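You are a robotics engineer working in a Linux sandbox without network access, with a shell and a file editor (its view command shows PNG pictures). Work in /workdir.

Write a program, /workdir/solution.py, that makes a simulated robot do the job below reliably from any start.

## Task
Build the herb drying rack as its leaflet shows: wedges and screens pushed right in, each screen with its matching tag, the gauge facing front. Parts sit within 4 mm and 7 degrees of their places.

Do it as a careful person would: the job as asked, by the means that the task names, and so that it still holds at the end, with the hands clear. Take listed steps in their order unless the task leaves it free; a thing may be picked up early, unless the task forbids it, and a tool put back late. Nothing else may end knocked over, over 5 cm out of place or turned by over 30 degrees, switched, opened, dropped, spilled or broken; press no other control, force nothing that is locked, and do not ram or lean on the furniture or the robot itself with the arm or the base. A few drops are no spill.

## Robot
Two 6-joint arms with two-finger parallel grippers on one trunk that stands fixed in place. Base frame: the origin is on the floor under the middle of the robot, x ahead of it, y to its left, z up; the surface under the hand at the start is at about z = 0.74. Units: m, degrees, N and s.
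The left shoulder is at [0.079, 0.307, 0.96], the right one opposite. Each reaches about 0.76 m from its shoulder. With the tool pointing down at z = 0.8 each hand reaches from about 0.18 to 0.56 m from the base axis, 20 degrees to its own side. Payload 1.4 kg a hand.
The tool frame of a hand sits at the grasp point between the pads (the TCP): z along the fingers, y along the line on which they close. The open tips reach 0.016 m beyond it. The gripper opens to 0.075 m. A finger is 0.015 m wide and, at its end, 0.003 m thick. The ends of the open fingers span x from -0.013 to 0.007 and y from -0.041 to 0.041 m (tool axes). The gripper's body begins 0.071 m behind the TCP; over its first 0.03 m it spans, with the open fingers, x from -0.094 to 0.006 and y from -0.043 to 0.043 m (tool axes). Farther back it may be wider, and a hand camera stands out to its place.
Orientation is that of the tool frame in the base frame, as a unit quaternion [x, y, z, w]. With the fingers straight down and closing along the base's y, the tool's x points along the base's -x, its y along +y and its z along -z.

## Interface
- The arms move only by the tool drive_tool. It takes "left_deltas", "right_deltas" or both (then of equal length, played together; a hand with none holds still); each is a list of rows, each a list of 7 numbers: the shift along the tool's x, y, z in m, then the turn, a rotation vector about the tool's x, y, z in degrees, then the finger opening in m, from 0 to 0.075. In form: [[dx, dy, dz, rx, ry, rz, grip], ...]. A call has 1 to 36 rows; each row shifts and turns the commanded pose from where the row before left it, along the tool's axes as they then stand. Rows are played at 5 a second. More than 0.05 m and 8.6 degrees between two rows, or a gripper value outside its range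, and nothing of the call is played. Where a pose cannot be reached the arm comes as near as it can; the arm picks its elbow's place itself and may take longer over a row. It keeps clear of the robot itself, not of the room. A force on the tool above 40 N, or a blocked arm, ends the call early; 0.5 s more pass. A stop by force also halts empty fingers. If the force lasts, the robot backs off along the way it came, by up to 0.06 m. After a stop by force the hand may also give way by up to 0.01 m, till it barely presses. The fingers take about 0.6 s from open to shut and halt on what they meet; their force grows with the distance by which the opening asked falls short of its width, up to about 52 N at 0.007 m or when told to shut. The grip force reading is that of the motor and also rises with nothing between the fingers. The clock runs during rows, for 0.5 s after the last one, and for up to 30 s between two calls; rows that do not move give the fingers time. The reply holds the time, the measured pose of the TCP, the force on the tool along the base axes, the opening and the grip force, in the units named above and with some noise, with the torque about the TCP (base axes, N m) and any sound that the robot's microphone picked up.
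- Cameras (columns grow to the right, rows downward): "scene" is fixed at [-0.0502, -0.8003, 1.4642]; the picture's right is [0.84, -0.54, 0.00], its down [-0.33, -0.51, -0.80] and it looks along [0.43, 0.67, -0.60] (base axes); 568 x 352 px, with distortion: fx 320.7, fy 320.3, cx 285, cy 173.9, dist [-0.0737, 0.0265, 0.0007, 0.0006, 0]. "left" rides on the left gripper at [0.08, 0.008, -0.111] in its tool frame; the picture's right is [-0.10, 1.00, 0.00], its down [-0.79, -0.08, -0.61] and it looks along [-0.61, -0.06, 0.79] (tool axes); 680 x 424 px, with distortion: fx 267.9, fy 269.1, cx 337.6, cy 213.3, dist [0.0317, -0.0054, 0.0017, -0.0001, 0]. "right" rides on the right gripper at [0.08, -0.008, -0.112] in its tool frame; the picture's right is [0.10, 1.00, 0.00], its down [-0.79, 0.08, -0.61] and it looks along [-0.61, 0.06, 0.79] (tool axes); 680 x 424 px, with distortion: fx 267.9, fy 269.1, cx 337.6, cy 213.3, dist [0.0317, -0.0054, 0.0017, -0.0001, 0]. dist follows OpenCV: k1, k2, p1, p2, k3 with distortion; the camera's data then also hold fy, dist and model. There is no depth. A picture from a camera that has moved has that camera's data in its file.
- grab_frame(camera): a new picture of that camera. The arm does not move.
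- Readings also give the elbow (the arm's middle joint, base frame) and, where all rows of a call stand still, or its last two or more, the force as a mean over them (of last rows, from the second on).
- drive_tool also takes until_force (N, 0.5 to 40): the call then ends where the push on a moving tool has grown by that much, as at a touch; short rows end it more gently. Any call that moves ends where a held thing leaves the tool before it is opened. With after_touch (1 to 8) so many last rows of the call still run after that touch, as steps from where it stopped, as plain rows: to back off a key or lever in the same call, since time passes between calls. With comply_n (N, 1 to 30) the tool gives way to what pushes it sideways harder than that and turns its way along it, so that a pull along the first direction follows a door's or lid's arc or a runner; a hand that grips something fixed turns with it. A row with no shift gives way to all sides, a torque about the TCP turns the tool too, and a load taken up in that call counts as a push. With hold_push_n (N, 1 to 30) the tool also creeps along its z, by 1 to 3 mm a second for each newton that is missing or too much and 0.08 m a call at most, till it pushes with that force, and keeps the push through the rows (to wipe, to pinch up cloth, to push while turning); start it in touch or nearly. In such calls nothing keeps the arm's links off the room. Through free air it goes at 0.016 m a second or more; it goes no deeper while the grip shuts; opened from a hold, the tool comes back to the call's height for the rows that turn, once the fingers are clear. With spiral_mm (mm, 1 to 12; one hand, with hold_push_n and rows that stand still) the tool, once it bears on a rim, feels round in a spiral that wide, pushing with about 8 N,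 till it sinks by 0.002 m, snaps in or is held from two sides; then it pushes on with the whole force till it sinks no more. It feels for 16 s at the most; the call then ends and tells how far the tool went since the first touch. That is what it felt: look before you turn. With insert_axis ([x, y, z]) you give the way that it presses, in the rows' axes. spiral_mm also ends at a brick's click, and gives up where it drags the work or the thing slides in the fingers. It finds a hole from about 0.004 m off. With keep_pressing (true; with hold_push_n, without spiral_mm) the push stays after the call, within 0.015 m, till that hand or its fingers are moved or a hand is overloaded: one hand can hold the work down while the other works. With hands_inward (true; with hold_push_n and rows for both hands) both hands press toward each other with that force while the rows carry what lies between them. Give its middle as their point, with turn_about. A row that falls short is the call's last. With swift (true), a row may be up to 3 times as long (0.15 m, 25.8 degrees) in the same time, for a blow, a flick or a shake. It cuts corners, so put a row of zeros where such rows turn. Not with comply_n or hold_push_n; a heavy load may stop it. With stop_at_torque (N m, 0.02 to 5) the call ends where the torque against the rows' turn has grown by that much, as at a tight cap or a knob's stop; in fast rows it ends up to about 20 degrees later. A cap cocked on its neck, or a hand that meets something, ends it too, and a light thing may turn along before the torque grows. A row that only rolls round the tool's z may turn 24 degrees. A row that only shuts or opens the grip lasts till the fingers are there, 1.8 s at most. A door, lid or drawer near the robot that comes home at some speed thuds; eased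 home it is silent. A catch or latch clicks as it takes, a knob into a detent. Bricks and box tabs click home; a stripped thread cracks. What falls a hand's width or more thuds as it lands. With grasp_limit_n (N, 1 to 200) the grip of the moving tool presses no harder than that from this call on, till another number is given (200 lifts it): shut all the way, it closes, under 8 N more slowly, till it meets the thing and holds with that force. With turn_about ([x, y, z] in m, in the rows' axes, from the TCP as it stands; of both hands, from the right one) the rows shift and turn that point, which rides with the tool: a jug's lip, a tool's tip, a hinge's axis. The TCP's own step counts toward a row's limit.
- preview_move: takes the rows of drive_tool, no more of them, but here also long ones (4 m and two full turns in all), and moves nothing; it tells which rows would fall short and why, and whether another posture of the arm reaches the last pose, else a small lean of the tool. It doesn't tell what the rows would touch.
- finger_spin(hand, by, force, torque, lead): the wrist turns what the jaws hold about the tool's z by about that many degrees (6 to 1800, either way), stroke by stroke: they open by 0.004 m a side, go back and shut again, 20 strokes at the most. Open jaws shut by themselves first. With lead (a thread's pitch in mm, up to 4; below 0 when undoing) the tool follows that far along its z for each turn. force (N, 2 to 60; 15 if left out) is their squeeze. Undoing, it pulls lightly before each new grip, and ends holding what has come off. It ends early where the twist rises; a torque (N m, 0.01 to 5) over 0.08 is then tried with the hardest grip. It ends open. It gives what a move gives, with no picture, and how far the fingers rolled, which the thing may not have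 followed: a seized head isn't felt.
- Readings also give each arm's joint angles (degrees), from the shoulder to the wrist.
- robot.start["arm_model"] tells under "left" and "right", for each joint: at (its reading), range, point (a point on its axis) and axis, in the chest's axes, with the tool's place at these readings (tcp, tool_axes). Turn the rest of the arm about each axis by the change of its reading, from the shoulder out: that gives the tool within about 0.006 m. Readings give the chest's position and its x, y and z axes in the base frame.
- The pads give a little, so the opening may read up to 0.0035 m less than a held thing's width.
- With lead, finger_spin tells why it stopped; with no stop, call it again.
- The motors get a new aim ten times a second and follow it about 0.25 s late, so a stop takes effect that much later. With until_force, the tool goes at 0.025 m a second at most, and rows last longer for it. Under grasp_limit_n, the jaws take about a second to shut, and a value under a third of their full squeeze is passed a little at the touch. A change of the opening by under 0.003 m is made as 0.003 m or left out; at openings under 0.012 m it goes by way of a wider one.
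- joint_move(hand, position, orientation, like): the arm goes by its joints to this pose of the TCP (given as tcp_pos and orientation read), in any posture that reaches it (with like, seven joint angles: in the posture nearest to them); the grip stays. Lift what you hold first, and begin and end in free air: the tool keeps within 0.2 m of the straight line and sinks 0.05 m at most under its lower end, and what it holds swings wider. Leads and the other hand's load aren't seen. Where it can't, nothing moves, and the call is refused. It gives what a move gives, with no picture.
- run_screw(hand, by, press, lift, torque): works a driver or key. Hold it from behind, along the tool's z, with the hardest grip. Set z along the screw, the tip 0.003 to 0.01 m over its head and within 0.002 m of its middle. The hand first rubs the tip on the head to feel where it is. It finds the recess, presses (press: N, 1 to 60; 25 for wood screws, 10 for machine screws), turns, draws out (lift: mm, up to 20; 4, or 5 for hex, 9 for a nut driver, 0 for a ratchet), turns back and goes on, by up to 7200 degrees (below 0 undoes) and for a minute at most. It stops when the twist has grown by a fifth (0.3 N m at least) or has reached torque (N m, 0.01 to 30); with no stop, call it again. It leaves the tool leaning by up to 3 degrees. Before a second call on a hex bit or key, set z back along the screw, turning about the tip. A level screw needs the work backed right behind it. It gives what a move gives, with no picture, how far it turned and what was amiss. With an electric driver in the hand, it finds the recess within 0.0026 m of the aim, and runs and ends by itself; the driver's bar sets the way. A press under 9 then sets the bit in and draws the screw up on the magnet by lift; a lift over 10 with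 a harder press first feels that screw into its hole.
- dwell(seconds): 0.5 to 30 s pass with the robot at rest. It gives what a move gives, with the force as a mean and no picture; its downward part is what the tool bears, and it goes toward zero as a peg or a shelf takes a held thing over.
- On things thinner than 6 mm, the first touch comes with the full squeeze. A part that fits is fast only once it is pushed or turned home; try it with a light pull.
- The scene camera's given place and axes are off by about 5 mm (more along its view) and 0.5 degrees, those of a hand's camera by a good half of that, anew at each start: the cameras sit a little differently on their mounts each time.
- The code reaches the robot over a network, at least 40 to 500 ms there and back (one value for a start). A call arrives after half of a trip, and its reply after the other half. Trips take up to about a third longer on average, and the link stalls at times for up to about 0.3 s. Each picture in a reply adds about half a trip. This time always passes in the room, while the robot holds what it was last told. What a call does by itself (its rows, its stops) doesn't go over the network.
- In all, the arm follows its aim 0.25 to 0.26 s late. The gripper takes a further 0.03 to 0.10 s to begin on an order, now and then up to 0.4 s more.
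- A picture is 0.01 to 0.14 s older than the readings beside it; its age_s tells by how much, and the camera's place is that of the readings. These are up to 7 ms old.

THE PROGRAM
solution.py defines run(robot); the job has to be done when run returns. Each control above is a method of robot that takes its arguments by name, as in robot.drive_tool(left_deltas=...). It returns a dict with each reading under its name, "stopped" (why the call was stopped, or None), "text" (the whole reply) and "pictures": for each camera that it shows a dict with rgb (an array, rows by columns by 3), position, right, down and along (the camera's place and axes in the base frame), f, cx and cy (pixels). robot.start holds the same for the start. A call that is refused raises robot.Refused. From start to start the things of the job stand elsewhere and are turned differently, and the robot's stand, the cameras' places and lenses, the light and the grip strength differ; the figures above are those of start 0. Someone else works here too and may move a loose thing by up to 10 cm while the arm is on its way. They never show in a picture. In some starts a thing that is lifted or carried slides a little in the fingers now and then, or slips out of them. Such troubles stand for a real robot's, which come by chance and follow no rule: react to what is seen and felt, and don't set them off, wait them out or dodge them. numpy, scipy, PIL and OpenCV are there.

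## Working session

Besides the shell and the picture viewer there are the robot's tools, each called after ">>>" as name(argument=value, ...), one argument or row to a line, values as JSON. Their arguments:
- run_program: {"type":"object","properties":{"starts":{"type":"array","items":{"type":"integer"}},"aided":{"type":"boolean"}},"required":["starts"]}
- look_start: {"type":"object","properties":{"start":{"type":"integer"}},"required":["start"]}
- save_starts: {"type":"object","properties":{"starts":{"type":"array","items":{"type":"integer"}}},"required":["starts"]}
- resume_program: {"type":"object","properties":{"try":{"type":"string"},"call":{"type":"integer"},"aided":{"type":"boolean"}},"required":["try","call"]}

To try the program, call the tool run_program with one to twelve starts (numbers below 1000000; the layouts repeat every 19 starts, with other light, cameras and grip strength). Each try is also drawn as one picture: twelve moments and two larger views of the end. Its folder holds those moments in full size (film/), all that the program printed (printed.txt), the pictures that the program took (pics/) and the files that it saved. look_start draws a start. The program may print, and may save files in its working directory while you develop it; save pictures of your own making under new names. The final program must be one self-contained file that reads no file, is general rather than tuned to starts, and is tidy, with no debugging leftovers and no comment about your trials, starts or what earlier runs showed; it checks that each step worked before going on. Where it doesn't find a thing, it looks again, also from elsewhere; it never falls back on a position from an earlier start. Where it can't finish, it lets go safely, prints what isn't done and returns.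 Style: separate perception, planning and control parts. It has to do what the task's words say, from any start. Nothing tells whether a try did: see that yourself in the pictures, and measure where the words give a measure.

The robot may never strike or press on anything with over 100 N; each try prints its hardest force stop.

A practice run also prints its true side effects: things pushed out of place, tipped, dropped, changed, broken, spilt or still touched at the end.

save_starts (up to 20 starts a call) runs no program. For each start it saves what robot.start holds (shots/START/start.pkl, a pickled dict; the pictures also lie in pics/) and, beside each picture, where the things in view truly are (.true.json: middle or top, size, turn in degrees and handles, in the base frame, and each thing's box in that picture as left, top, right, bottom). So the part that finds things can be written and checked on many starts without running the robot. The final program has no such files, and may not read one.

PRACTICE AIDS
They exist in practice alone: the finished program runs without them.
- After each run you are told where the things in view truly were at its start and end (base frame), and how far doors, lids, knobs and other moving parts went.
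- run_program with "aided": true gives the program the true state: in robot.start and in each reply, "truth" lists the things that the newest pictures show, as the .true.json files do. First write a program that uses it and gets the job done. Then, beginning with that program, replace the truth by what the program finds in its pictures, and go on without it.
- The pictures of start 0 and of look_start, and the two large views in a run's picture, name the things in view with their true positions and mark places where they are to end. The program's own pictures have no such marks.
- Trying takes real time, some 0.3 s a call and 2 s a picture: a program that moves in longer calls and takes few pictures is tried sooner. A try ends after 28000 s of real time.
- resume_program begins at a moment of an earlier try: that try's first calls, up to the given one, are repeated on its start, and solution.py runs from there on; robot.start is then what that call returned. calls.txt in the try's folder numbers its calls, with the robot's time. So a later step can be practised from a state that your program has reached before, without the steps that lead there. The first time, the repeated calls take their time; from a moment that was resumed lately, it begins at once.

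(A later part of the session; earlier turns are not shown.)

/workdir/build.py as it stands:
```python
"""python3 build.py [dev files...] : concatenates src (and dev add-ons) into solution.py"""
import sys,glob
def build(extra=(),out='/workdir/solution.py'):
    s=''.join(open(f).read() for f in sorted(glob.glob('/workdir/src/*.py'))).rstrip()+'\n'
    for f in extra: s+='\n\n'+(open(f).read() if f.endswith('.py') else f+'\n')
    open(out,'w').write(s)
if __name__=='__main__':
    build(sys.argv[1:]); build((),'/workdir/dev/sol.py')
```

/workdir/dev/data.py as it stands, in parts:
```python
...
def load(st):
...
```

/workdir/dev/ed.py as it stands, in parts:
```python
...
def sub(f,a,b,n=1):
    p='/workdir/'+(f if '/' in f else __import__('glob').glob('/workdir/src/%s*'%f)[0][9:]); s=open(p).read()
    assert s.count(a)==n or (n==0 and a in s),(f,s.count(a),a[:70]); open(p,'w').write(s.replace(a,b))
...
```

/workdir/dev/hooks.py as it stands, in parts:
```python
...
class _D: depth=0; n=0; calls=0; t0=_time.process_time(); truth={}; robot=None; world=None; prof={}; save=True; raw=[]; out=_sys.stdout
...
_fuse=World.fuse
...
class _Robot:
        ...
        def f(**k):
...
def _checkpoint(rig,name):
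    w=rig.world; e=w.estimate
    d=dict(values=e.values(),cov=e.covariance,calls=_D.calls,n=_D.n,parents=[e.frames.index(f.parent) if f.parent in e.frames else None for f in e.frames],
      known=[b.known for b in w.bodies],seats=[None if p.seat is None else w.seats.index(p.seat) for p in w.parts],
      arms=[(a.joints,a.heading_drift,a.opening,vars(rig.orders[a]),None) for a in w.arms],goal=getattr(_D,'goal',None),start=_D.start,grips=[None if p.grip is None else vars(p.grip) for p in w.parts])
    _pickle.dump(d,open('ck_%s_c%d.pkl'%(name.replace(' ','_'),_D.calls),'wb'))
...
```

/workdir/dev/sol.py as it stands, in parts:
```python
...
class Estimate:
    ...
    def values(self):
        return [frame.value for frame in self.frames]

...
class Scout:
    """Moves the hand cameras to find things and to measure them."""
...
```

```bash
cd /workdir; cat src/52_grips.py; cat src/60_control.py
```

```text
# ==================================================================================================
# Planning: grips, and the way of a part to its seat
# ==================================================================================================

SPARE_OPENING = 10 * MM     # by how much the fingers are wider than a part when they pass it
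APPROACH = 24 * MM          # the straight last stretch of a hand's way to a grip
LIFT = 26 * MM
HOVER = 7 * MM              # how far from the mouth of its seat a part is brought
PAD_SPOTS = np.array([[-1, 0, 11], [-3, 0, 6], [-5, 0, 1]]) * MM
PAD_POINTS = np.array([(x, 0, z) for z in range(-8, 16, 2) for x in range(6, min(z, 15) - 19, -2)]) * MM
LEAST_ROOM, GOOD_ROOM = 2.5 * DEG, 12 * DEG
LEAST_GAP, GOOD_GAP = 0.7 * MM, 6 * MM
REGRIP_COST = 1.0
NO_POSTURES = np.zeros((0, 6))


@dataclass
class Grips:
    """One grip or many: the tool's pose in the part's axes, the width held, the length of the straight
    approach, a cost, and the index of the arm."""
    tool: np.ndarray
    width: np.ndarray
    approach: np.ndarray
    cost: np.ndarray
    arm: np.ndarray

    def __len__(self):
        return len(self.cost)

    def __getitem__(self, chosen):
        return Grips(*(values[chosen] for values in vars(self).values()))

    @staticmethod
    def joined(groups):
        return Grips(*map(np.concatenate, zip(*(vars(group).values() for group in groups))))


def pinch_grips(shape, pinch):
    """The grips on a pair of faces in which the hand is clear of the rest of the shape."""
    width, spots, solids = pinch.width * MM, np.array(pinch.spots, float), Solids([(np.eye(4), shape.boxes)])
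    facing = np.array([make_pose(rotation=aligning(Y, side * pinch.normal)) for side in (1, -1)])
    turned = facing[:, None] @ turn(Y, np.arange(0, 360, 5) * DEG)
    tools = (make_pose(spots[:, :3] * MM)[:, None, None, None] @ turned[:, :, None] @ make_pose(-PAD_SPOTS)).reshape(-1, 4, 4)
    count = len(tools)
    grips = Grips(tools, np.full(count, width), np.full(count, APPROACH), np.repeat(spots[:, 3], count // len(spots)), np.zeros(count, int))

    def clear(opening, back, gap):
        points, radii = hand_spheres(opening)
        tools = grips.tool @ make_pose(np.multiply.outer(back, -Z))
        return np.concatenate([solids.clearance(transform(chunk, points), radii, 2 * gap) > gap
                               for chunk in np.array_split(tools, 1 + len(tools) // 300)])

    for spare, back in ((4 * MM, 0), (SPARE_OPENING, 0), (SPARE_OPENING, APPROACH)):
        grips = grips[clear(width + spare, back, 1 * MM)]
    for _ in range(5):
        grips.approach += 15 * MM * ~clear(0.0, grips.approach, 7 * MM)
    areas = np.array([min((box_distance(transform(tool, PAD_POINTS + side * (width / 2 - 1 * MM) * Y), shape.boxes).min(1) < 0).sum()
                          for side in (1, -1)) for tool in grips.tool])
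    grips.cost += 12 / np.maximum(areas, 1) + grips.approach
    return grips[areas >= 12]


@cache
def kind_grips(kind):
    """All grips on a kind of part, for each of the arms."""
    grips = Grips.joined([pinch_grips(kind.shape, pinch) for pinch in kind.pinches])
    return Grips.joined([grips, replace(grips, arm=grips.arm + 1)])


@dataclass(eq=False)
class Station:
    """A pose in which a part is taken or let go, the shift from there to free air, and the level of
    the ground.  At a seat, `short` is how far the part then still has to be pushed."""
    pose: np.ndarray
    out: np.ndarray
    cost: float = 0.0
    floor: float = TABLE_LEVEL
    seat: Seat = None
    short: float = 0.0

    def tool_poses(self, grips):
        """For each grip, the tool's poses from the approach with open fingers to free air with the part."""
        there, back = self.pose @ grips.tool, np.multiply.outer(grips.approach, -Z)
        return np.stack([there @ make_pose(back), there @ make_pose(back / 2), there,
                         shifted(there, self.out / 3), shifted(there, self.out)], -3)


@dataclass
class Transfer:
    """One move of a part in one grip; `cost` counts all further moves to its seat as well."""
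    arm: Arm
    grip: Grips
    source: Station
    target: Station
    cost: float


def seat_pose(world, seat):
    """Where a seat is, going by the parts that hold it."""
    if not seat.holders:
        return world.base.pose @ seat.nominal
    poses = [holder.part.pose @ invert(holder.nominal) @ seat.nominal for holder in seat.holders]
    if len(poses) == 1:
        return poses[0]
    right, left = (place_of(pose, side * FRAME_OFFSET * MM * Y) for pose, side in zip(poses, (-1, 1)))
    rotation = blend(*poses, [0.5])[0, :3, :3]
    return make_pose((left + right) / 2, aligning(rotation[:, 1], unit(left - right)) @ rotation)


def seat_stations(world, seat):
    kind, pose = seat.kind, seat_pose(world, seat)
    way = pose[:3, :3] @ kind.way
    return [Station(shifted(pose, -short * way) @ symmetry, (short - kind.depth - HOVER) * way + kind.rise * Z,
                    0.4 * (short > 0), seat=seat, short=short)
            for short in kind.shortfalls for symmetry in kind.symmetries]


def resting_stations(world, part, count=260):
    """Free places on the board, and ways to lie there, for a part that has to be gripped anew."""
    shape, ground, rng, tries = part.shape, Ground(world, part), world.rng, 20 * count
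    ways = [(pose, steady) for pose, steady in shape.rests if pose[2, 2] > 0.99 or not part.kind.level]
    picks = rng.integers(len(ways), size=tries)
    rests, steadiness = (np.array(column)[picks] for column in zip(*ways))
    places = rng.uniform(-1, 1, (tries, 3)) * (world.board.shape.bounds[0, 3:] - 20 * MM) * (1, 1, 0)
    poses = make_pose(places) @ turn(Z, rng.uniform(-np.pi, np.pi, tries)) @ rests
    outline = shape.probes + (25 if shape.small else 8) * MM * unit(shape.probes - shape.centre)
    footing = shape.mass_centre + 0.6 * (shape.corners - shape.mass_centre) + 10 * MM * unit(shape.corners - shape.mass_centre)
    free = (ground.under(transform(poses, outline)).max(1) < 1 * MM) & (ground.under(transform(poses, footing)).min(1) > -1 * MM)
    return [Station(pose, LIFT * Z, REGRIP_COST + (8 * DEG / steady) ** 2, 0.0)
            for pose, steady in zip(poses[free][:count], steadiness[free])]


def shortfall_cost(value, least, good):
    return np.where(value > least, 0.6 * np.clip((good - value) / (good - least), 0, 1) ** 2, np.inf)


def reach_costs(world, station, grips):
    """How awkward each grip is at a station, going by the joints and the ground alone."""
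    costs = np.full(len(grips), np.inf)
    heights = (station.pose[2] @ grips.tool)
    lowest = (heights[:, :3] @ HAND_OUTLINE.T).min(1) + heights[:, 3] - np.abs(heights[:, 1]) * grips.width / 2
    for index, arm in enumerate(world.arms):
        chosen = (grips.arm == index) & (lowest > station.floor + LEAST_GAP)
        joints = solve_joints(invert(arm.parent.pose) @ station.tool_poses(grips[chosen])[:, ::2])
        costs[chosen] = shortfall_cost(joint_room(joints - arm.errors(arm.joints)).min(1), LEAST_ROOM, GOOD_ROOM)
    return costs


HAND_OUTLINE = np.vstack([box_corners(HAND_BODY), both_fingers(finger_corners(FINGER_SECTIONS), SPARE_OPENING)])


def gap_costs(spaces, station, grips):
    """How tight each grip is at a station; `spaces` has each arm's room without the part."""
    costs = np.zeros(len(grips))
    for index, width in set(zip(grips.arm, grips.width)):
        chosen, space = (grips.arm == index) & (grips.width == width), spaces[index]
        joints = space.arm.joints_for(station.tool_poses(grips[chosen]))
        gaps = np.hstack([space.clearance(rows.reshape(-1, 6), opening, limit=GOOD_GAP).reshape(len(rows), -1)
                          for rows, opening in ((joints[:, :3], width + SPARE_OPENING), (joints[:, 3:], width))])
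        costs[chosen] = shortfall_cost(gaps.min(1), LEAST_GAP, GOOD_GAP)
    return costs


def cheapest_chain(stations, grips, costs, most_moves):
    """The cheapest moves from the first station to one at a seat, each as the indices of its two
    stations and its grip, and their cost; costs has a row for each station and a column for each grip."""
    extra, ends = np.array([s.cost for s in stations]), np.array([s.seat is not None for s in stations])
    reached, layers, best = np.where(np.arange(len(stations)) == 0, 0, np.inf), [], ([], np.inf)
    for _ in range(most_moves):
        taken = np.where(ends, np.inf, reached)[:, None] + costs
        left = taken.min(0) + grips.cost + costs
        reached = left.min(1) + extra
        layers.append((taken.argmin(0), left.argmin(1)))
        station = np.where(ends, reached, np.inf).argmin()
        if ends[station] and reached[station] < best[1]:
            best = [], reached[station]
            for sources, used in reversed(layers):
                best[0].insert(0, (sources[used[station]], station, used[station]))
                station = best[0][0][0]
    return best


def checked_chain(spaces, stations, grips, costs, checked, most_moves, worst):
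    """The same with clearances, which are added to the costs as far as they come to matter."""
    for _ in range(120):
        chain, cost = cheapest_chain(stations, grips, costs, most_moves)
        if cost >= worst:
            break
        doubtful = [(source, target) for source, target, grip in chain if not checked[[source, target], grip].all()]
        if not doubtful:
            return chain, cost
        for pair in doubtful:
            for station in pair:
                totals = np.where(checked[list(pair)].all(0), np.inf, costs[list(pair)].sum(0) + grips.cost)
                batch = np.argsort(totals)[:24]
                batch = batch[np.isfinite(totals[batch]) & ~checked[station, batch]]
                costs[station, batch] += gap_costs(spaces, stations[station], grips[batch])
                checked[station, batch] = True
    return [], np.inf


def plan_transfer(world, part, seat, shunned=()):
    """The next move of a part, held or not, on its best way to a seat, or None.  Grips like those of
    the shunned transfers are avoided."""
    grips, rng = kind_grips(part.kind), world.rng
    spaces = [Space(world, arm, {part: None}, NO_POSTURES) for arm in world.arms]
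    stations = [Station(part.pose, LIFT * Z), *seat_stations(world, seat)]
    held = isinstance(part.parent, Arm)
    if held:
        present = replace(part.grip, tool=invert(part.value))
        grips = Grips.joined([present[None], grips])
    costs = np.array([reach_costs(world, station, grips) for station in stations])
    checked = np.zeros(costs.shape, bool)
    for transfer in shunned:
        alike = (gap_between(transfer.grip.tool, grips.tool)[1] < 12 * DEG) & (grips.arm == transfer.grip.arm)
        costs[:, alike] += 0.4
    if held:
        costs[0], costs[0, 0], checked[0] = np.inf, 0.0, True
    chain, cost = checked_chain(spaces, stations, grips, costs, checked, 1, np.inf)
    if cost > REGRIP_COST + 0.7:
        chosen = set(rng.choice(len(grips), 250))
        for row in (0, *range(1, len(stations))):
            some = np.argsort(costs[row] + grips.cost + rng.random(len(grips)))[:400 // len(stations) + 200]
            some = some[np.isfinite(costs[row, some])]
            fresh = some[~checked[row, some]]
            costs[row, fresh] += gap_costs(spaces, stations[row], grips[fresh])
            checked[row, fresh] = True
            chosen.update(some[np.isfinite(costs[row, some])][:120])
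        chosen, resting = sorted(chosen), resting_stations(world, part)
        more = np.array([reach_costs(world, station, grips[chosen]) for station in resting]).reshape(-1, len(chosen))
        longer = checked_chain(spaces, stations + resting, grips[chosen], np.vstack([costs[:, chosen], more]),
                               np.vstack([checked[:, chosen], np.zeros(more.shape, bool)]), 3, cost)
        if longer[0]:
            (chain, cost), stations, grips = longer, stations + resting, grips[chosen]
    if not chain:
        return None
    source, target, grip = chain[0]
    return Transfer(world.arms[grips.arm[grip]], grips[grip], stations[source], stations[target], cost)


def plan_in_place(world, part, kind, stations):
    """The best grip, among those on a kind, for a part that stays in its seat: it is taken at the first
    station and let go at the second.  Returns a transfer, or None."""
    grips, spaces = kind_grips(kind), [Space(world, arm, {part: None}, NO_POSTURES) for arm in world.arms]
    costs = np.array([reach_costs(world, station, grips) for station in stations])
    chain, cost = checked_chain(spaces, stations, grips, costs, np.zeros(costs.shape, bool), 1, np.inf)
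    return Transfer(world.arms[grips.arm[chain[0][2]]], grips[chain[0][2]], *stations, cost) if chain else None


def plan_push(world, part):
    """How a part that sticks out of its seat is pushed home, or None."""
    home, kind = seat_pose(world, part.seat), part.kind
    if kind.clamp:
        return plan_in_place(world, part, kind.clamp, [Station(home, 0 * Z), Station(home, 0 * Z, seat=part.seat)])
    return plan_in_place(world, part, kind, [Station(part.pose, 0 * Z), Station(home, (part.pose - home)[:3, 3], seat=part.seat)])


class Course:
    """The straight way of a held part to a station at its seat, by the estimate as it stands.
    Distances are counted back from the station."""

    def __init__(self, world, part, station):
        self.world, self.part, self.seat, kind = world, part, station.seat, part.kind
        self.holders = [holder.part for holder in self.seat.holders] or [world.base]
        self.symmetry = min(kind.symmetries, key=lambda s: gap_between(seat_pose(world, self.seat) @ s, station.pose)[1])
        self.short, self.mouth = station.short, kind.depth - station.short
        self.tips = np.array(kind.tips) * MM

    @property
    def way(self):
        return seat_pose(self.world, self.seat)[:3, :3] @ self.part.kind.way

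    def pose(self, distance):
        kind = self.part.kind
        offset = kind.rise * np.clip(2 * distance / self.mouth, 0, 1) * Z - (distance + self.short) * kind.way
        return seat_pose(self.world, self.seat) @ make_pose(offset) @ self.symmetry

    def tool(self, distance):
        return self.pose(distance) @ invert(self.part.value)

    def held_tips(self):
        return transform(self.part.value, self.tips)

    def push(self, force):
        return self.held_tips().mean(0), force * self.way

    def remaining(self):
        """How far the hindmost tip still has to go."""
        return ((transform(self.pose(0), self.tips) - transform(self.part.pose, self.tips)) @ self.way).max()


# ==================================================================================================
# Control.  The joints act like springs between their commands and their angles, so a load is carried
# and a push is made by commanding the joints ahead of where they are meant to be.
# ==================================================================================================

JOINT_STIFFNESS = np.array([80, 80, 80, 10, 10, 10])        # newton metres for each radian
LARGEST_TRIM = np.array([0.8, 0.8, 0.8, 2, 2, 2]) * DEG
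TRIM_GAINS = (0.8, 0.55, 0.45, 0.4, 0.4, 0.4, 0.4, 0.4)
ROWS_PER_CALL = 36
FASTEST_ROW = 35 * MM
FASTEST_LOADED_ROW = 20 * MM
LARGEST_ROW_TURN = 7 * DEG


class Setback(Exception):
    """A step did not go as planned; it may be tried again."""


def commanded_pose(arm, joints):
    """The pose, in the robot's frame, that is read at these joint angles."""
    return ARM_ROOTS[arm.side] @ tool_pose(joints)


def pushing_lead(arm, joints, point, force):
    """How far commands must be ahead for a point in the tool's axes to push with a force in the board's."""
    links, force = link_poses(joints), force @ arm.parent.pose[:3, :3]
    moment = np.cross(place_of(links[..., 6, :, :], point), force)
    twists = joint_twists(links)
    return (twists[..., :3] @ force + (twists[..., 3:] @ moment[..., None])[..., 0]) / JOINT_STIFFNESS


def paced(poses, gaps, fastest):
    """The indices that thin closely spaced poses to rows, which are the shorter the less clearance there is."""
    shifts, angles = gap_between(poses[:-1], poses[1:])
    travelled = np.cumsum(shifts + 0.1 * angles)
    near = np.array([gaps[max(0, i - 8):i + 10].min() for i in range(len(shifts))])
    steps = np.clip(np.minimum(0.8 * near, 6 * MM + 0.6 * np.minimum(travelled, travelled[-1] - travelled)), 4 * MM, fastest)
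    indices, filled = [], 0.0
    for index, share in enumerate(np.maximum((shifts + 0.1 * angles) / steps, angles / LARGEST_ROW_TURN)):
        if filled + share > 1 and filled > 0:
            indices.append(index)
            filled = 0.0
        filled += share
    return [*indices, len(poses) - 1]


class Orders:
    """What an arm was last told: the joint angles that it is meant to have, by how much its commands
    are ahead of them, the share of that which makes up for friction, and the opening."""

    def __init__(self, joints):
        self.opening = FULL_OPENING
        self.restart(joints)

    def restart(self, joints):
        self.aim, self.lead, self.trim = joints, np.zeros(6), np.zeros(6)


class Rig:
    """The robot's controls, kept in step with the estimate."""

    def __init__(self, robot, world):
        self.robot, self.world = robot, world
        self.orders = {arm: Orders(arm.joints) for arm in world.arms}

    def _take(self, reply):
        for arm in self.world.arms:
            if arm.side + "_tcp_pos" in reply:
                self.world.estimate.arm_moved(arm, read_joints(reply, arm.side))
                arm.opening = max(reply[arm.side + "_grip_width"], 0.0)

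    def drive(self, arm, aims, leads, still=0, **options):
        """Plays rows of joint angles and leads, followed by some rows that stand still."""
        orders = self.orders[arm]
        poses = [commanded_pose(arm, orders.aim + orders.lead)]
        for pose in commanded_pose(arm, aims + leads):
            shift, angle = gap_between(poses[-1], pose)
            count = 1 + int(max(shift / FASTEST_ROW, angle / LARGEST_ROW_TURN) / 1.15)
            poses.extend(blend(poses[-1], pose, np.arange(1, count + 1) / count))
        poses = np.array(poses + poses[-1:] * still)
        twists = pose_twist(invert(poses[:-1]) @ poses[1:]) / (1, 1, 1, DEG, DEG, DEG)
        rows = [[*twist, orders.opening] for twist in twists.round(6).tolist()]
        for first in range(0, len(rows), ROWS_PER_CALL):
            reply = self.robot.drive_tool(**{arm.side + "_deltas": rows[first:first + ROWS_PER_CALL]}, **options)
            self._take(reply)
            if reply["stopped"]:
                orders.restart(arm.joints)
                raise Setback(f"the {arm.side} arm was stopped: {reply['stopped']}")
        orders.aim, orders.lead = aims[-1], leads[-1]

    def set_fingers(self, arm, opening, **options):
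        orders, opening = self.orders[arm], float(np.clip(opening, 0, FULL_OPENING))
        if abs(opening - orders.opening) > 0.5 * MM:
            orders.opening = opening
            self.drive(arm, orders.aim[None], orders.lead[None], 2, **options)

    def carrying_lead(self, arm, joints):
        part = self.world.load_of(arm)
        if part is None:
            return np.zeros_like(joints)
        return pushing_lead(arm, joints, place_of(part.value, part.shape.mass_centre), part.kind.weight * Z)

    def follow(self, arm, tools, push=None, still=0):
        """Takes the tool through true poses, one for each row.  A push, given as a point in the tool's
        axes and a force, builds up on the way."""
        orders, aims = self.orders[arm], arm.joints_for(tools)
        lead = orders.trim + self.carrying_lead(arm, aims[-1]) + (pushing_lead(arm, aims[-1], *push) if push else 0)
        self.drive(arm, aims, np.linspace(orders.lead, lead, len(aims) + 1)[1:], still)

    def glide(self, arm, tool, push=None, step=4 * MM, rows=1, still=0):
        """Moves the tool straight to a true pose, in at least some number of rows."""
        start = arm.links_at(self.orders[arm].aim)[6]
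        shift, angle = gap_between(start, tool)
        count = max(rows, 1 + int(max(shift / step, angle / (LARGEST_ROW_TURN / 2))))
        self.follow(arm, blend(start, tool, np.arange(1, count + 1) / count), push, still)

    def settle(self, arm, tool, points, tolerance, free_way=0 * Z):
        """Goes to a pose, and trims the commands till points that ride with the tool are near their
        places.  Along a free way they need be only a third as near."""
        orders = self.orders[arm]
        self.glide(arm, tool)
        for gain in TRIM_GAINS:
            errors = transform(arm.pose, points) - transform(tool, points)
            if length(errors - 2 / 3 * np.outer(errors @ free_way, free_way)).max() < tolerance:
                break
            orders.trim = np.clip(orders.trim + gain * (orders.aim - arm.joints), -LARGEST_TRIM, LARGEST_TRIM)
            self.glide(arm, tool)

    def stir(self, arm, tool, push, radius):
        """Keeps up a push while the tool circles across it, ever wider and then back to the middle."""
        radii = radius * np.interp(np.arange(36), (0, 29, 35), (0.2, 1, 0))
        angles = np.arange(36) * 40 * DEG + self.world.rng.uniform(0, 2 * np.pi)
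        offsets = np.column_stack([np.cos(angles), np.sin(angles), 0 * angles]) @ aligning(Z, unit(push[1])).T
        self.follow(arm, shifted(tool, radii[:, None] * offsets), push)

    def relax(self, arm):
        """Takes the commands back to where the joints are, so that the hand stays put when it lets go."""
        orders = self.orders[arm]
        orders.trim = np.zeros(6)
        self.drive(arm, np.linspace(orders.aim, arm.joints, 4)[1:], np.linspace(orders.lead, orders.trim, 4)[1:])

    def try_travel(self, arm, goal):
        """Goes to a posture if there is a free way to it as things stand."""
        path = plan_path(self.world, arm, goal, arm.opening)
        if path is not None:
            fastest = FASTEST_LOADED_ROW if self.world.load_of(arm) else FASTEST_ROW
            aims = path[0][paced(tool_pose(path[0]), path[1], fastest)]
            self.orders[arm].trim = np.zeros(6)
            self.drive(arm, aims, self.carrying_lead(arm, aims), 1)
        return path is not None

    def park(self, arm, postures):
        """Takes an arm out of the way of some postures of the other one."""
        postures = np.vstack([postures, self.world.other_arm(arm).joints])
        if not any(self.try_travel(arm, goal) for goal in parking_postures(self.world, arm, postures)[:4]):
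            raise Setback(f"the {arm.side} arm can't make way")

    def rise(self, arm):
        if arm.pose[2, 3] < 100 * MM:
            self.park(arm, NO_POSTURES)

    def travel(self, arm, goal, later=()):
        """Goes to a posture; the other arm makes way for it, and for postures to be taken later."""
        postures, other = np.vstack([goal, *later]), self.world.other_arm(arm)
        crowded = Space(self.world, arm).apart(postures) < TRAVEL_CLEARANCE
        if crowded or not self.try_travel(arm, goal):
            self.park(other, postures)
            if not self.try_travel(arm, goal):
                raise Setback(f"there is no free way for the {arm.side} arm")

    def picture(self, arm):
        return self.world.picture(arm, self.robot.grab_frame(camera=arm.side)["pictures"][arm.side]["rgb"])
```

```bash
cd /workdir; cat src/70_scout.py; cat dev/hooks.py dev/traces.py dev/run_steps.py
```

```text
# ==================================================================================================
# Task: looking round
# ==================================================================================================

# Poses for the first pictures, in the robot's frame: y of the left and of the right hand, and pitch.
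LOOKOUTS = ((0.14, -0.2, 12), (0.05, -0.28, 20), (0.22, -0.1, 5), (0.1, -0.24, 28))
SURELY_THERE, LIKELY_THERE, HARDLY_THERE = 0.85, 0.6, 0.3
SCAN_HEIGHT = 110 * MM
CLOSE_HEIGHT = 80 * MM


class Scout:
    """Moves the hand cameras to find things and to measure them."""

    def __init__(self, rig):
        self.rig, self.world = rig, rig.world

    def look(self, arm):
        picture = self.rig.picture(arm)
        picture.matched = self.world.fuse(picture)
        return picture

    def take_view(self, spaces, foci, distances, worth, lowest=0.0, shunned=()):
        """Moves a camera to the best view that can be reached, and returns its arm."""
        for _ in range(3):
            for arm, joints in ranked_views(self.world, spaces, foci, distances, worth, lowest, shunned)[:3]:
                if self.rig.try_travel(arm, joints):
                    return arm
            distances, shunned = (distances[0], 1.3 * distances[1]), shunned[1:]
        raise Setback("there is no place to look from")

    def both_spaces(self):
        return {arm: Space(self.world, arm) for arm in self.world.arms if self.world.load_of(arm) is None}

    def find_board(self):
        """Looks at the board from high up, till both cameras agree with one place for it."""
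        world = self.world
        for *sideways, pitch in LOOKOUTS:
            world.forget()
            goals = [solve_joints(invert(ARM_ROOTS[arm.side]) @ aimed_tool((0.3, y, 1.05), 0.0, pitch * DEG))
                     for arm, y in zip(world.arms, sideways)]
            for arm, goal in [*zip(world.arms, goals)] * 2:
                if length(goal - arm.joints) > 3 * DEG:
                    self.rig.try_travel(arm, goal)
            pictures = [self.look(arm) for arm in world.arms]
            if all(p.matched and p.fits[world.board].edges > 0.55 and p.fits[world.base].edges > 0.45 for p in pictures):
                return pictures
        raise Setback("the work board was not found")

    def scan(self, near=None, reach=0.15):
        """Pictures that together show the work area, or the reach around a point, from above."""
        world = self.world
        grid = area_grid(20 * MM)
        points = np.column_stack([grid, Ground(world, None).under(grid) + 5 * MM])
        needs = np.where(near_board(world, grid), 1.0, 0.3) if near is None else 1.0 * (length(grid - near[:2]) < reach)
        whole, pictures = needs.sum(), []
        while len(pictures) < 2 or (len(pictures) < 9 and needs.sum() > 0.25 * whole):
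            foci = points[world.rng.choice(len(points), 200, p=needs ** 2 / (needs ** 2).sum())]
            arm = self.take_view(self.both_spaces(), foci, (0.26, 0.36), covering_worth(points, needs), SCAN_HEIGHT)
            pictures.append(self.look(arm))
            needs = needs * (1 - 0.8 * sharpness(Sight(world, arm), arm.camera.pose, points))
        return [picture for picture in pictures if picture.matched]

    def view_of(self, part, shunned=(), arms=None):
        """Moves a camera to where it can best measure a part that lies somewhere; returns its arm."""
        world = self.world
        question = point_rows(transform(part.pose, box_corners(part.shape.bounds))) @ part.jacobian(world.estimate.size)
        worth = measuring_worth(world, [part, world.board, world.base], question)
        spaces = {arm: space for arm, space in self.both_spaces().items() if arms is None or arm in arms}
        return self.take_view(spaces, part.centre, np.array([0.15, 0.2]) + part.shape.radius / 2, worth, CLOSE_HEIGHT, shunned)

    def examine(self, part, pose, pictures):
        """Looks closely where a part is supposed to lie, and takes it as known if it is seen there."""
        close = []
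        while len(close) < 4:
            self.world.estimate.reset(part, None, pose, LYING_ASKEW)
            part.known = True
            arm = self.view_of(part, [picture.pose[:3, 3] for picture in close])
            part.known = False
            close.append(self.look(arm))
            fit = best_place(self.world, part, close, pictures, part.centre)
            pose, enough = part.pose, len(close) >= 1 + part.shape.small
            if fit.edges < HARDLY_THERE or (enough and fit.score > SURELY_THERE):
                break
        part.known = fit.edges > HARDLY_THERE and fit.score > LIKELY_THERE
        return part.known

    def find(self, part, pictures, near=None, reach=0.15):
        """Tries the likeliest places for a part that some pictures suggest."""
        part.known = False
        places = lying_places(self.world, part, pictures, near, reach) if pictures else []
        return any(self.examine(part, pose, pictures) for pose, _, _ in distinct_places(places, 2, 50 * MM))

    def search(self, part):
        """Looks for a part that isn't where it was thought to be, in ever wider circles."""
        near, part.known = part.centre if part.known else None, False
        for arm in self.world.arms:
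            self.rig.rise(arm)
        self.world.searching = True
        try:
            for reach in (0.13, 0.25, None, None) if near is not None else (None, None, None):
                centre = near if reach else None
                if self.find(part, self.scan(centre, reach), centre, reach):
                    return
        finally:
            self.world.searching = False
        raise Setback(f"the {part.name} was not found")

    def survey(self):
        """Finds the board and as many of the parts as show up."""
        world = self.world
        pictures = self.find_board()
        for name, poses in HOLDER_POSES.items():
            parts = [part for part in world.parts if part.name == name]
            for part, pose in zip(parts, poses) if len(parts) == len(poses) else ():
                world.estimate.reset(part, None, pose, IN_HOLDER)
                part.known = True
        pictures += self.scan()
        for _ in range(3):
            missing = [part for part in world.parts if not part.known]
            missing.sort(key=lambda part: -np.prod(np.ptp(part.shape.corners, axis=0)))
            if all([self.find(part, pictures) for part in missing]):
                break
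            pictures = self.scan()
        world.searching = False


# ---- dev hooks ----
import time as _time, pickle as _pickle, os as _os, sys as _sys, traceback as _tb, functools as _ft
np.set_printoptions(precision=1,suppress=True,linewidth=220)
class _D: depth=0; n=0; calls=0; t0=_time.process_time(); truth={}; robot=None; world=None; prof={}; save=True; raw=[]; out=_sys.stdout
def _log(*a): print('%5.0f c%-4d'%(_time.process_time()-_D.t0,_D.calls)+' '*_D.depth,*a,flush=True,file=_D.out)
def _short(v):
    if isinstance(v,Body): return v.name
    if isinstance(v,Arm): return v.side
    if isinstance(v,Seat): return '['+v.name+']'
    if isinstance(v,np.ndarray) and v.shape==(4,4): return _ps(v)
    if isinstance(v,(bool,np.bool_,str,type(None),int)): return str(v)
    if isinstance(v,float): return '%.4f'%v
    return '.'
def _ps(T):
    e=Rotation.from_matrix(T[:3,:3]).as_euler('ZYX',degrees=True); return '(%.1f %.1f %.1f|%.1f %.1f %.1f)'%(*(T[:3,3]/MM),*e)
def _trace(owner,*names,quiet=False):
    for name in names:
        f=getattr(owner,name) if owner else globals()[name]
        def g(*a,_f=f,_n=name,**k):
            if not quiet: _log(_n,' '.join(s for s in map(_short,[*a,*k.values()]) if s!='.')); _D.depth+=1
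            t=_time.process_time()
            try:
                r=_f(*a,**k)
                if not quiet and _short(r) not in('.','None'): _log('->',_short(r))
                return r
            except Setback as e:
                if not getattr(e,'told',0): _log('!! Setback',e); e.told=1
                raise
            finally:
                if not quiet: _D.depth-=1
                p=_D.prof.setdefault(_n,[0,0]); p[0]+=1; p[1]+=_time.process_time()-t
        setattr(owner,name,g) if owner else globals().__setitem__(name,g)
def _overlay(world,pic,name,sc=1.5):
    im=(255*np.clip(pic.light,0,1)**(0.75/2.2)).astype(np.uint8)[:,:,::-1]
    im=cv2.resize(im,None,fx=sc,fy=sc,interpolation=cv2.INTER_CUBIC); sight=Sight(world,pic.arm)
    for b in world.bodies:
        if b.known:
            e=sight.visible(pic.pose,b,b.shape.edges); uv=pic.lens.pixels(transform(invert(pic.pose)@b.pose,e.points))
            f=pic.fits.get(b); col=(255,255,0) if f is None or f.score>=GOOD_FIT else (0,0,255)
            for p in (uv+.5)*sc-.5: cv2.circle(im,(int(round(p[0]*8)),int(round(p[1]*8))),5,col,-1,cv2.LINE_AA,3)
    im=np.ascontiguousarray(im[::-1,::-1]); cv2.putText(im,name,(5,18),0,0.6,(0,255,255),2); cv2.imwrite('o_'+name+'.jpg',im,[1,88])
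_fuse=World.fuse
def _fuse2(self,pic,bodies=None):
    r=_fuse(self,pic); _D.n+=1
    _log('pic',_D.n,pic.arm.side,'OK' if r else 'UNMATCHED',' '.join('%s %.2f/%.1f/%d'%(b.name[:3]+b.name.split()[-1][0],f.edges,f.colour,f.extent) for b,f in pic.fits.items() if f.extent>(0 if f.score<GOOD_FIT or isinstance(b.parent,Arm) or bodies else 400) and (bodies is None or b in bodies)))
    if _D.save: _overlay(self,pic,'%03d'%_D.n)
    return r
World.fuse=_fuse2
class _Robot:
    def __init__(s,r): s.r=r; s.start=r.start; s.Refused=r.Refused
    def __getattr__(s,n):
        def f(**k):
            rep=getattr(s.r,n)(**k); _D.calls+=1
            for t in rep.get('truth') or []:
                if isinstance(t,dict): _D.truth.setdefault((t['name'],_D.calls),[]).append(t)
            _D.reply=rep
            if rep.get('stopped'): _log('STOPPED',rep['stopped'])
            for l in rep['text'].split('\n') if n=='drive_tool' else ():
                if not l.startswith(('left','right','chest','time','truth','stopped')): _log('TEXT',l[:200])
            return rep
        return f
def _report(world):
    R=invert(world.robot.pose); _log('board',_ps(R))
    for b in world.bodies[1:]:
        c=max([k[1] for k in _D.truth if k[0].split()[-1]==b.name.split()[-1] and k[0].split()[0] in b.name+' humidity' or k[0]=='wedge key'==b.name+' key'],default=None)
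        ts=[t for k,v in _D.truth.items() if k[1]==c and (k[0]==b.name or b.name in k[0]) for t in v]
        p=place_of(R,b.centre); t=min(ts,key=lambda t:length(p-t['centre'])) if ts else None
        _log('  %-17s'%b.name,b.known,_ps(b.pose),'' if t is None else 'truth c%d d=%s yaw %.0f (est %.0f) tilt %s'%(c,(p-t['centre'])/MM,t['yaw'],Rotation.from_matrix((R@b.pose)[:3,:3]).as_euler('ZYX',degrees=True)[0]-90,t['tilt']))
def _profile(): _log({k:(v[0],round(v[1])) for k,v in _D.prof.items()})
def _checkpoint(rig,name):
    w=rig.world; e=w.estimate
    d=dict(values=e.values(),cov=e.covariance,calls=_D.calls,n=_D.n,parents=[e.frames.index(f.parent) if f.parent in e.frames else None for f in e.frames],
      known=[b.known for b in w.bodies],seats=[None if p.seat is None else w.seats.index(p.seat) for p in w.parts],
      arms=[(a.joints,a.heading_drift,a.opening,vars(rig.orders[a]),None) for a in w.arms],goal=getattr(_D,'goal',None),start=_D.start,grips=[None if p.grip is None else vars(p.grip) for p in w.parts])
    _pickle.dump(d,open('ck_%s_c%d.pkl'%(name.replace(' ','_'),_D.calls),'wb'))
def _restore(path,robot=None):
    d=_pickle.load(open(path,'rb')); _D.start=d['start']; w=World(d['start']); e=w.estimate
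    for f,v,p in zip(e.frames,d['values'],d['parents']): f.value=v; f.parent=None if p is None else e.frames[p]
    w.searching=False; e.covariance=d["cov"]; _D.calls=d['calls']; _D.n=d['n']
    for b,k in zip(w.bodies,d['known']): b.known=k
    for p,s in zip(w.parts,d['seats']):
        if s is not None: p.seat=w.seats[s]; w.seats[s].part=p
    for p in w.parts:
        if p.name=='top bar' and p.pose[2,2]<0: p.value=p.value@shift_mm(z=8)@turn(X,np.pi)@shift_mm(z=-8)
    class R: start=d['start']
    rig=Rig(R,w); rig.robot=robot
    for a,(j,h,o,c,g) in zip(w.arms,d['arms']):
        a.joints,a.heading_drift,a.opening=j,h,o
        if g is None: vars(rig.orders[a]).update(c)
        else: rig.orders[a].restart(solve_joints(invert(ARM_ROOTS[a.side])@c)); rig.orders[a].opening=g
    for p,g in zip(w.parts,d.get('grips',[])): p.grip=g and Grips(**g)
    return rig
def _begin(robot):
    _D.start={k:v for k,v in robot.start.items() if k!='truth'}; _D.t0=_time.process_time(); _D.out=open('log.txt','w'); return _Robot(robot)
_trace(Scout,'find_board','scan','examine','find')
_trace(Rig,'park')
_trace(None,'lying_places','ranked_views','plan_path',quiet=True); _trace(World,'fuse','picture',quiet=True)
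_trace(Handler,'take','check_grip','observe','insert','release','set_down','fill','push_home','squeeze_home','seek','advance')
_trace(Scout,'search')
def _ts(t): return None if t is None else '%s%d c%.2f %s > %s short %d'%(t.arm.side[0],t.grip.width/MM,t.cost,_ps(t.source.pose@t.grip.tool@turn(Y,np.pi)),_ps(t.target.pose@t.grip.tool@turn(Y,np.pi)),t.target.short/MM)
def _after(owner,name,note):
    f=getattr(owner,name) if owner else globals()[name]
    def g(*a,**k):
        r=f(*a,**k); note(r,*a,**k); return r
    setattr(owner,name,g) if owner else globals().__setitem__(name,g)
_after(None,'plan_transfer',lambda t,w,p,*a:_log('plan',p.name,_ts(t)))
_after(None,'plan_push',lambda t,w,p,*a:_log('plan push',p.name,_ts(t)))
_after(Rig,'set_fingers',lambda r,s,arm,o,**k:o==0 and _log('  width %.1f force %.0f'%(arm.opening/MM,_D.reply[arm.side+'_finger_force'])))
_D.course=None
_after(Course,'__init__',lambda r,c,*a:setattr(_D,'course',c))
def _state(what):
    def f(r,rig,arm,*a,**k):
        c=_D.course; o=rig.orders[arm]; e=(tool_pose(arm.joints)-tool_pose(o.aim))[:3,3]/MM
        s='' if c is None or c.part.parent is not arm else 'rem %.1f/%.0f side %s'%(c.remaining()/MM,c.mouth/MM,(transform(c.part.pose,c.tips)-transform(c.pose(c.remaining()),c.tips)).ravel()/MM)
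        if s or what=='settle' or rig.world.load_of(arm): _log(' ',what,'err',e,'trim',o.trim/DEG,'f',_D.reply[arm.side+'_force'],s)
    return f
_after(Rig,'stir',_state('stir')); _after(Rig,'relax',_state('relax')); _after(Rig,'try_travel',_state('travel'))
_settle=Rig.settle; _D.settling=False
def _settle2(*a,**k):
    _D.settling=True
    try: _settle(*a,**k)
    finally: _D.settling=False
    _state('settle')(None,*a)
Rig.settle=_settle2
_after(Rig,'glide',lambda r,*a,**k:_D.settling or _state('glide')(r,*a))
def _off(r,h,c): _log('SEATED',c.seat.name,'off',_ps(invert(seat_pose(h.world,c.seat))@c.part.pose))
_after(Handler,'leave_in_seat',_off)
_after(Handler,'squeeze_home',lambda r,h,p,t:_log('SQUEEZED off',_ps(invert(seat_pose(h.world,p.seat))@p.pose)))
_pp=plan_path
def plan_path(w,arm,goal,opening,*a):
    t=_time.process_time(); r=_pp(w,arm,goal,opening,*a); t=_time.process_time()-t
    if t>3 or r is None: _D.goal=(arm.side,goal); _log('path',arm.side,'%.0fs'%t,'NONE' if r is None else 'ok'); _checkpoint(_D.rig,'path%d'%_time.process_time())
    return r
_after(Rig,'__init__',lambda r,s,*a:setattr(_D,'rig',s))
def run(robot):
    robot=_begin(robot)
    if CK: rig=_restore(CK,robot); world=rig.world
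    else: world=World(robot.start); rig=Rig(robot,world)
    scout=Scout(rig); handler=Handler(scout)
    try:
        if not CK: scout.survey(); _checkpoint(rig,'survey'); _report(world)
        for seat in [s for s in world.seats if s.part is None][:STEPS]:
            handler.fill(seat); _checkpoint(rig,seat.name)
    except Exception: _tb.print_exc(file=_sys.stdout)
    _report(world); _profile()
```

```bash
cd /workdir; cat dev/ed.py; cd dev; python3 - <<'E'
from ed import *
sub('dev/hooks.py',"""    r=_fuse(self,pic); _D.n+=1
""","""    before=_snapshot(_D.rig) if _D.save and hasattr(_D,'rig') else None
    r=_fuse(self,pic); _D.n+=1
    if before and (KEEP_ALL or not r or any(isinstance(b.parent,Arm) and b.parent is pic.arm and f.edges<0.5 for b,f in pic.fits.items())):
        before.update(rgb=_D.reply['pictures'][pic.arm.side]['rgb'],side=pic.arm.side,start=None); _pickle.dump(before,open('bad_%03d.pkl'%_D.n,'wb'))
""")
sub('dev/hooks.py',"""def _checkpoint(rig,name):
    w=rig.world; e=w.estimate
    d=dict(values=e.values(),cov=e.covariance,""","""def _snapshot(rig):
    w=rig.world; e=w.estimate
    return dict(values=e.values(),cov=e.covariance.copy(),""")
sub('dev/hooks.py',"""    _pickle.dump(d,open('ck_%s_c%d.pkl'%(name.replace(' ','_'),_D.calls),'wb'))
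def _restore(path,robot=None):
    d=_pickle.load(open(path,'rb')); _D.start""","""def _checkpoint(rig,name): _pickle.dump(_snapshot(rig),open('ck_%s_c%d.pkl'%(name.replace(' ','_'),_D.calls),'wb'))
def _restore(path,robot=None):
    d=_pickle.load(open(path,'rb')); _D.ck=d
    if d['start'] is None:
        import glob; d['start']=_pickle.load(open(_os.path.dirname(path)+'/start.pkl','rb'))
    _D.start""")
sub('dev/hooks.py',"""_D.out=open('log.txt','w'); return _Robot(robot)""","""_D.out=open('log.txt','w'); return _Robot(robot)
def _keep_start(): _pickle.dump(_D.start,open('start.pkl','wb'))
KEEP_ALL=False""")
sub('dev/run_steps.py',"    scout=Scout(rig)","    _keep_start(); scout=Scout(rig)")
E
cd ..; python3 build.py dev/hooks.py dev/traces.py dev/run_steps.py "CK='/workdir/runs/017_start0/ck_left_frame_c88.pkl';STEPS=1;KEEP_ALL=True"; cat src/20_shapes.py | sed -n 95,261p
```

```text
"""tiny edit helper: from ed import sub"""
def sub(f,a,b,n=1):
    p='/workdir/'+(f if '/' in f else __import__('glob').glob('/workdir/src/%s*'%f)[0][9:]); s=open(p).read()
    assert s.count(a)==n or (n==0 and a in s),(f,s.count(a),a[:70]); open(p,'w').write(s.replace(a,b))
def span(f,a,b,new):
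    p='/workdir/'+(f if '/' in f else __import__('glob').glob('/workdir/src/%s*'%f)[0][9:]); s=open(p).read()
    i=s.index(a); j=s.index(b,i) if b else len(s); open(p,'w').write(s[:i]+new+s[j:])
    def corners(self):
        boxes = self.drawn if self.round_edges else self.boxes
        points = np.vstack([box_corners(boxes), *(edges.points for edges in self.round_edges)])
        return points[ConvexHull(points).vertices]

    @cached_property
    def mass_centre(self):
        volumes = np.prod(self.boxes[:, 3:] - self.boxes[:, :3], axis=1)
        return volumes @ (self.boxes[:, :3] + self.boxes[:, 3:]) / 2 / volumes.sum()

    @cached_property
    def rests(self):
        """The ways in which the shape can lie: its pose on the plane z = 0 with its weight over the
        origin, and the angle by which it can lean before it tips."""
        result = []
        for plane in np.unique(ConvexHull(self.corners).equations.round(4), axis=0):
            pose = make_pose(rotation=aligning(unit(plane[:3]), -Z)) @ make_pose(-self.mass_centre)
            points = transform(pose, self.corners)
            height = -points[:, 2].min()
            footing = ConvexHull(points[points[:, 2] < 0.1 * MM - height, :2], qhull_options="QJ")
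            steadiness = np.arctan2(-footing.equations[:, 2].max(), height)
            if steadiness > 4 * DEG and all(gap_between(pose, other)[1] > 3 * DEG for other, _ in result):
                result.append((shifted(pose, height * Z), steadiness))
        return result

    def _paint_at(self, points):
        """A number for the paint of the box round each point; 0 in free air."""
        inside = box_distance(points, self.drawn) < 0
        numbers = np.array([self.paints.index(paint) + 1 for paint in self.paints])
        return np.where(inside.any(1), numbers[inside.argmax(1)], 0)

    @cached_property
    def edges(self):
        """Samples of the creases, outlines and paint borders."""
        lines, seen = {}, set()
        groups = []
        for box, axis, first, second in itertools.product(self.drawn, range(3), (0, 3), (0, 3)):
            u, v = (axis + 1) % 3, (axis + 2) % 3
            start = box[:3].copy()
            start[u], start[v] = box[u + first], box[v + second]
            end = start.copy()
            end[axis] = box[axis + 3]
            label = lines.setdefault((axis, round(start[u], 5), round(start[v], 5)), len(lines))
            line = line_samples(start, end, np.zeros(3), label, self.spacing)
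            quadrants = np.array([a * np.eye(3)[u] + b * np.eye(3)[v] for a in (1, -1) for b in (1, -1)])
            paints = np.array([self._paint_at(line.points + 0.1 * MM * q) for q in quadrants]).T
            filled = (paints > 0).sum(1)
            border = (filled == 2) & (paints.max(1) != np.where(paints > 0, paints, 99).min(1))
            line.outward = np.sign((paints == 0) @ quadrants)
            keys = [(label, int(place // self.spacing)) for place in line.points[:, axis]]
            keep = ((filled % 2 == 1) | border) & np.array([key not in seen for key in keys])
            seen.update(itertools.compress(keys, keep))
            groups.append(line[keep])
        return Samples.joined([*groups, *self.round_edges])

    @cached_property
    def faces(self):
        """Samples of the free faces."""
        groups = []
        for (box, paint), axis, side in itertools.product(zip(self.drawn, self.paints), range(3), (0, 3)):
            counts = np.maximum(1, np.round((box[3:] - box[:3]) / (1.5 * self.spacing))).astype(int)
            ticks = [box[a] + (np.arange(n) + 0.5) / n * (box[a + 3] - box[a]) for a, n in enumerate(counts)]
            ticks[axis] = [box[axis + side]]
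            points = np.array(list(itertools.product(*ticks)))
            normals = np.tile(np.eye(3)[axis] * (1 if side else -1), (len(points), 1))
            face = Samples(points, normals, normals, np.full(len(points), paint or "", dtype="U16"))
            groups.append(face[box_distance(face.lifted(), self.boxes).min(1) > 0])
        return Samples.joined([*groups, *self.round_faces])

    @cached_property
    def probes(self):
        """Points that stand for the shape when it is carried past others."""
        return np.vstack([self.corners[::1 + len(self.corners) // 50], self.edges.thinned(140).points])

    @cached_property
    def sketch(self):
        """A few edge and face samples, each with a table of the directions that it is seen from."""
        result = []
        for samples in (self.edges.thinned(300), self.faces[self.faces.labels != ""].thinned(160)):
            seen = [~boxes_hide(self.centre + 2 * direction, samples.lifted(), self.boxes)
                    for direction in VIEW_DIRECTIONS]
            result.append((samples, np.array(seen)))
        return result


BOARD_THICKNESS = 12
BASE_TOP = 26                   # heights over the board
BAR_UNDERSIDE = BASE_TOP + 178
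BAR_TOP = BAR_UNDERSIDE + 16
FIRST_RUNNER = BASE_TOP + 22
RUNNER_PITCH = 38
FRAME_OFFSET = 72
BASE_PLACE = shift_mm(75, 0, 0)
HERBS = ("nettle", "calendula", "lavender", "chamomile")       # from the bottom up


def board_shape():
    return Shape([block(330, 860, (-BOARD_THICKNESS, 0), "teal"),
                  block(about(90, 90), about(365, 90), (0, 22), "pine"),
                  block(about(-115, 20), about(365, 104), (0, 16), "pine"),
                  block(about(-45, 20), about(365, 104), (0, 16), "pine"),
                  block(about(80, 28), about(-395, 28), (0, 18), "pine")], spacing=5)


def base_shape():
    slots = [block(74, about(side * FRAME_OFFSET, 10.8), (6, 30)) for side in (1, -1)]
    return Shape(hollowed(block(120, 190, (0, BASE_TOP), "walnut"), *slots), spacing=3)


def frame_shape():
    """A side frame: the origin is under its foot, the runners point along y."""
    blocks = [block(100, 17.4, (0, 12), "pine"), block(100, 7.6, (164, 178), "pine"),
              block(70, 8, (-18, 0), "pine")]
    blocks += hollowed(block(30, 8, (178, 213), "pine"), block(7.6, 20, (193.5, 204.2)))
    blocks += [block((side * 34, side * 50), 7.6, (12, 164), "pine") for side in (1, -1)]
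    for level in 16 + RUNNER_PITCH * np.arange(4):
        blocks += [block(92, (3.8, 13), (level, level + 6), "pine"), block(68, 7.6, (level, level + 15), "pine")]
    return Shape(blocks, spacing=3)


def bar_shape():
    slots = [block(32, about(side * FRAME_OFFSET, 10), 40) for side in (1, -1)]
    return Shape(hollowed(block(48, 196, (0, 16), "cherry"), *slots, block(11.8, 11.8, 40)))


def wedge_shape():
    """A wedge: the pin points along x."""
    return Shape([block((-18.5, -5.5), 14, (0, 24), "red"), block((-5.5, 16), 6, (0.3, 7.8), "red")],
                 spacing=1.5, bulk=[block((16, 18.5), 4, (1, 5))])


def screen_shape(herb):
    """A screen: the handle points along -x."""
    tray = hollowed(block((-34, 67.2), 132, (0, 12), "pine"), block((-35, 61.2), 120, 40))
    socket = hollowed(block((-57, -40), about(44, 26), (0, 16), "brass"), block(about(-48.8, 7), about(44, 15), (3, 20)))
    front = [block((-40, -34), 151.6, (0, 16), herb), block((-68, -40), 14.6, (0.5, 15.5), herb)]
    bed = Shape([block((-34, 61.2), 120, (0, 9), herb + " bed")]).faces
    return Shape(front + tray + socket, bulk=[block((-34, 61.2), 120, (0, 9))], round_faces=[bed[bed.outward[:, 2] > 0]])


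def tag_shape(herb):
    """A tag: its face looks along -x."""
    return Shape([block(4, 36, (12, 28), herb), block(3.9, 12, (0, 12), herb)], spacing=1.5)


def gauge_shape():
    """The gauge: its dial looks along -x."""
    middle, radius, depth = 40, 22, 14
    angles = np.arange(0, 360, 5) * DEG
    spokes = np.column_stack([0 * angles, np.cos(angles), np.sin(angles)])
    tangents = np.cross(X, spokes)
    arcs = np.arange(len(angles)) // 9
    edges = [Samples((middle * Z + x * X + r * spokes) * MM, out * spokes + np.sign(x) * X, tangents, 1000 * number + arcs)
             for number, (x, r, out) in enumerate(((-6.8, 21.8, 1), (6.8, 21.8, 1), (-7.1, 19.4, 0)), 1)]
    faces = []
    for side in (-1, 1):
        hub = np.array([side * depth / 2, 0, middle]) * MM
        discs = np.vstack([hub + r * MM * spokes[::step] for r, step in ((5, 9), (10, 4), (15, 3))])
        normals = np.tile(side * X, (len(discs), 1))
        faces.append(Samples(discs, normals, normals, np.full(len(discs), "dial" if side < 0 else "brass")))
    faces.append(Samples((middle * Z + radius * spokes) * MM, spokes, spokes, np.full(len(spokes), "brass")))
    bulk = [block(depth, 2 * radius * np.cos(a), about(middle, 2 * radius * np.sin(a)))
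            for a in np.array([15, 30, 45, 60, 75]) * DEG]
    return Shape([block(10, 10, (0, 13), "brass"), block(12, 20, (13, 20.5), "brass")],
                 spacing=1.5, bulk=bulk, round_edges=edges, round_faces=faces)
```

>>> resume_program(
  try="017_start0",
  call=88,
  aided=true,
)

```text
start 0: the program ran to its end; ended at 296 s after 10 calls; force stops 0; side effects: dr bar is still touched; picture: runs/018_start0/film.png
truly, at the start (base frame, m): side frame middle [0.575, 0.26, 0.872], turned -95.0 degrees; side frame middle [0.57, 0.208, 0.872], turned 85.0 degrees; top bar middle [0.474, -0.455, 0.76], turned -5.0 degrees; wedge key middle [0.4, -0.573, 0.752], turned 117.0 degrees; wedge key middle [0.257, -0.479, 0.764], turned 27.0 degrees; humidity gauge middle [0.498, -0.523, 0.788], turned -95.0 degrees; nettle screen middle [0.357, -0.32, 0.76], turned -95.0 degrees; nettle tag middle [0.366, 0.22, 0.771], turned -95.0 degrees; calendula screen middle [0.551, 0.075, 0.76], turned -95.0 degrees; calendula tag middle [0.371, 0.282, 0.771], turned -95.0 degrees; lavender screen middle [0.392, 0.089, 0.76], turned -95.0 degrees; lavender tag middle [0.435, 0.214, 0.771], turned -95.0 degrees; chamomile screen middle [0.516, -0.334, 0.76], turned -95.0 degrees; chamomile tag middle [0.441, 0.276, 0.771], turned -95.0 degrees; teal work board middle [0.452, -0.122, 0.757], turned -95.0 degrees; rack base middle [0.527, -0.129, 0.765], turned -95.0 degrees
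truly, at the end (base frame, m): side frame middle [0.533, -0.059, 0.876], turned -95.0 degrees; side frame middle [0.52, -0.198, 0.876], turned 85.0 degrees; top bar middle [0.471, -0.456, 0.773], turned -6.0 degrees; wedge key middle [0.4, -0.573, 0.752], turned 117.0 degrees; wedge key middle [0.257, -0.479, 0.764], turned 27.0 degrees; humidity gauge middle [0.498, -0.523, 0.788], turned -95.0 degrees; nettle screen middle [0.357, -0.32, 0.76], turned -95.0 degrees; calendula screen middle [0.551, 0.075, 0.76], turned -95.0 degrees; lavender screen middle [0.392, 0.089, 0.76], turned -95.0 degrees; chamomile screen middle [0.516, -0.334, 0.76], turned -95.0 degrees; rack base middle [0.527, -0.129, 0.765], turned -95.0 degrees; teal work board middle [0.452, -0.122, 0.757], turned -95.0 degrees; herb drying rack leaflet middle [0.76, -0.136, 0.873], turned -98.0 degrees; wrapped soap middle [0.48, -0.788, 0.749], turned -11.0 degrees
Traceback (most recent call last):
  File "solution.py", line 2713, in run
    handler.fill(seat); _checkpoint(rig,seat.name)
    ~~~~~~~~~~~~^^^^^^
  File "solution.py", line 2581, in g
    r=_f(*a,**k)
  File "solution.py", line 2549, in fill
    self.take(part, transfer)
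    ~~~~~~~~~^^^^^^^^^^^^^^^^
  File "solution.py", line 2581, in g
    r=_f(*a,**k)
  File "solution.py", line 2418, in take
    self.check_grip(part)
    ~~~~~~~~~~~~~~~^^^^^^
  File "solution.py", line 2581, in g
    r=_f(*a,**k)
  File "solution.py", line 2427, in check_grip
    raise Setback(f"the {part.name} isn't seen in the hand")
<run_path>.Setback: the top bar isn't seen in the hand
```

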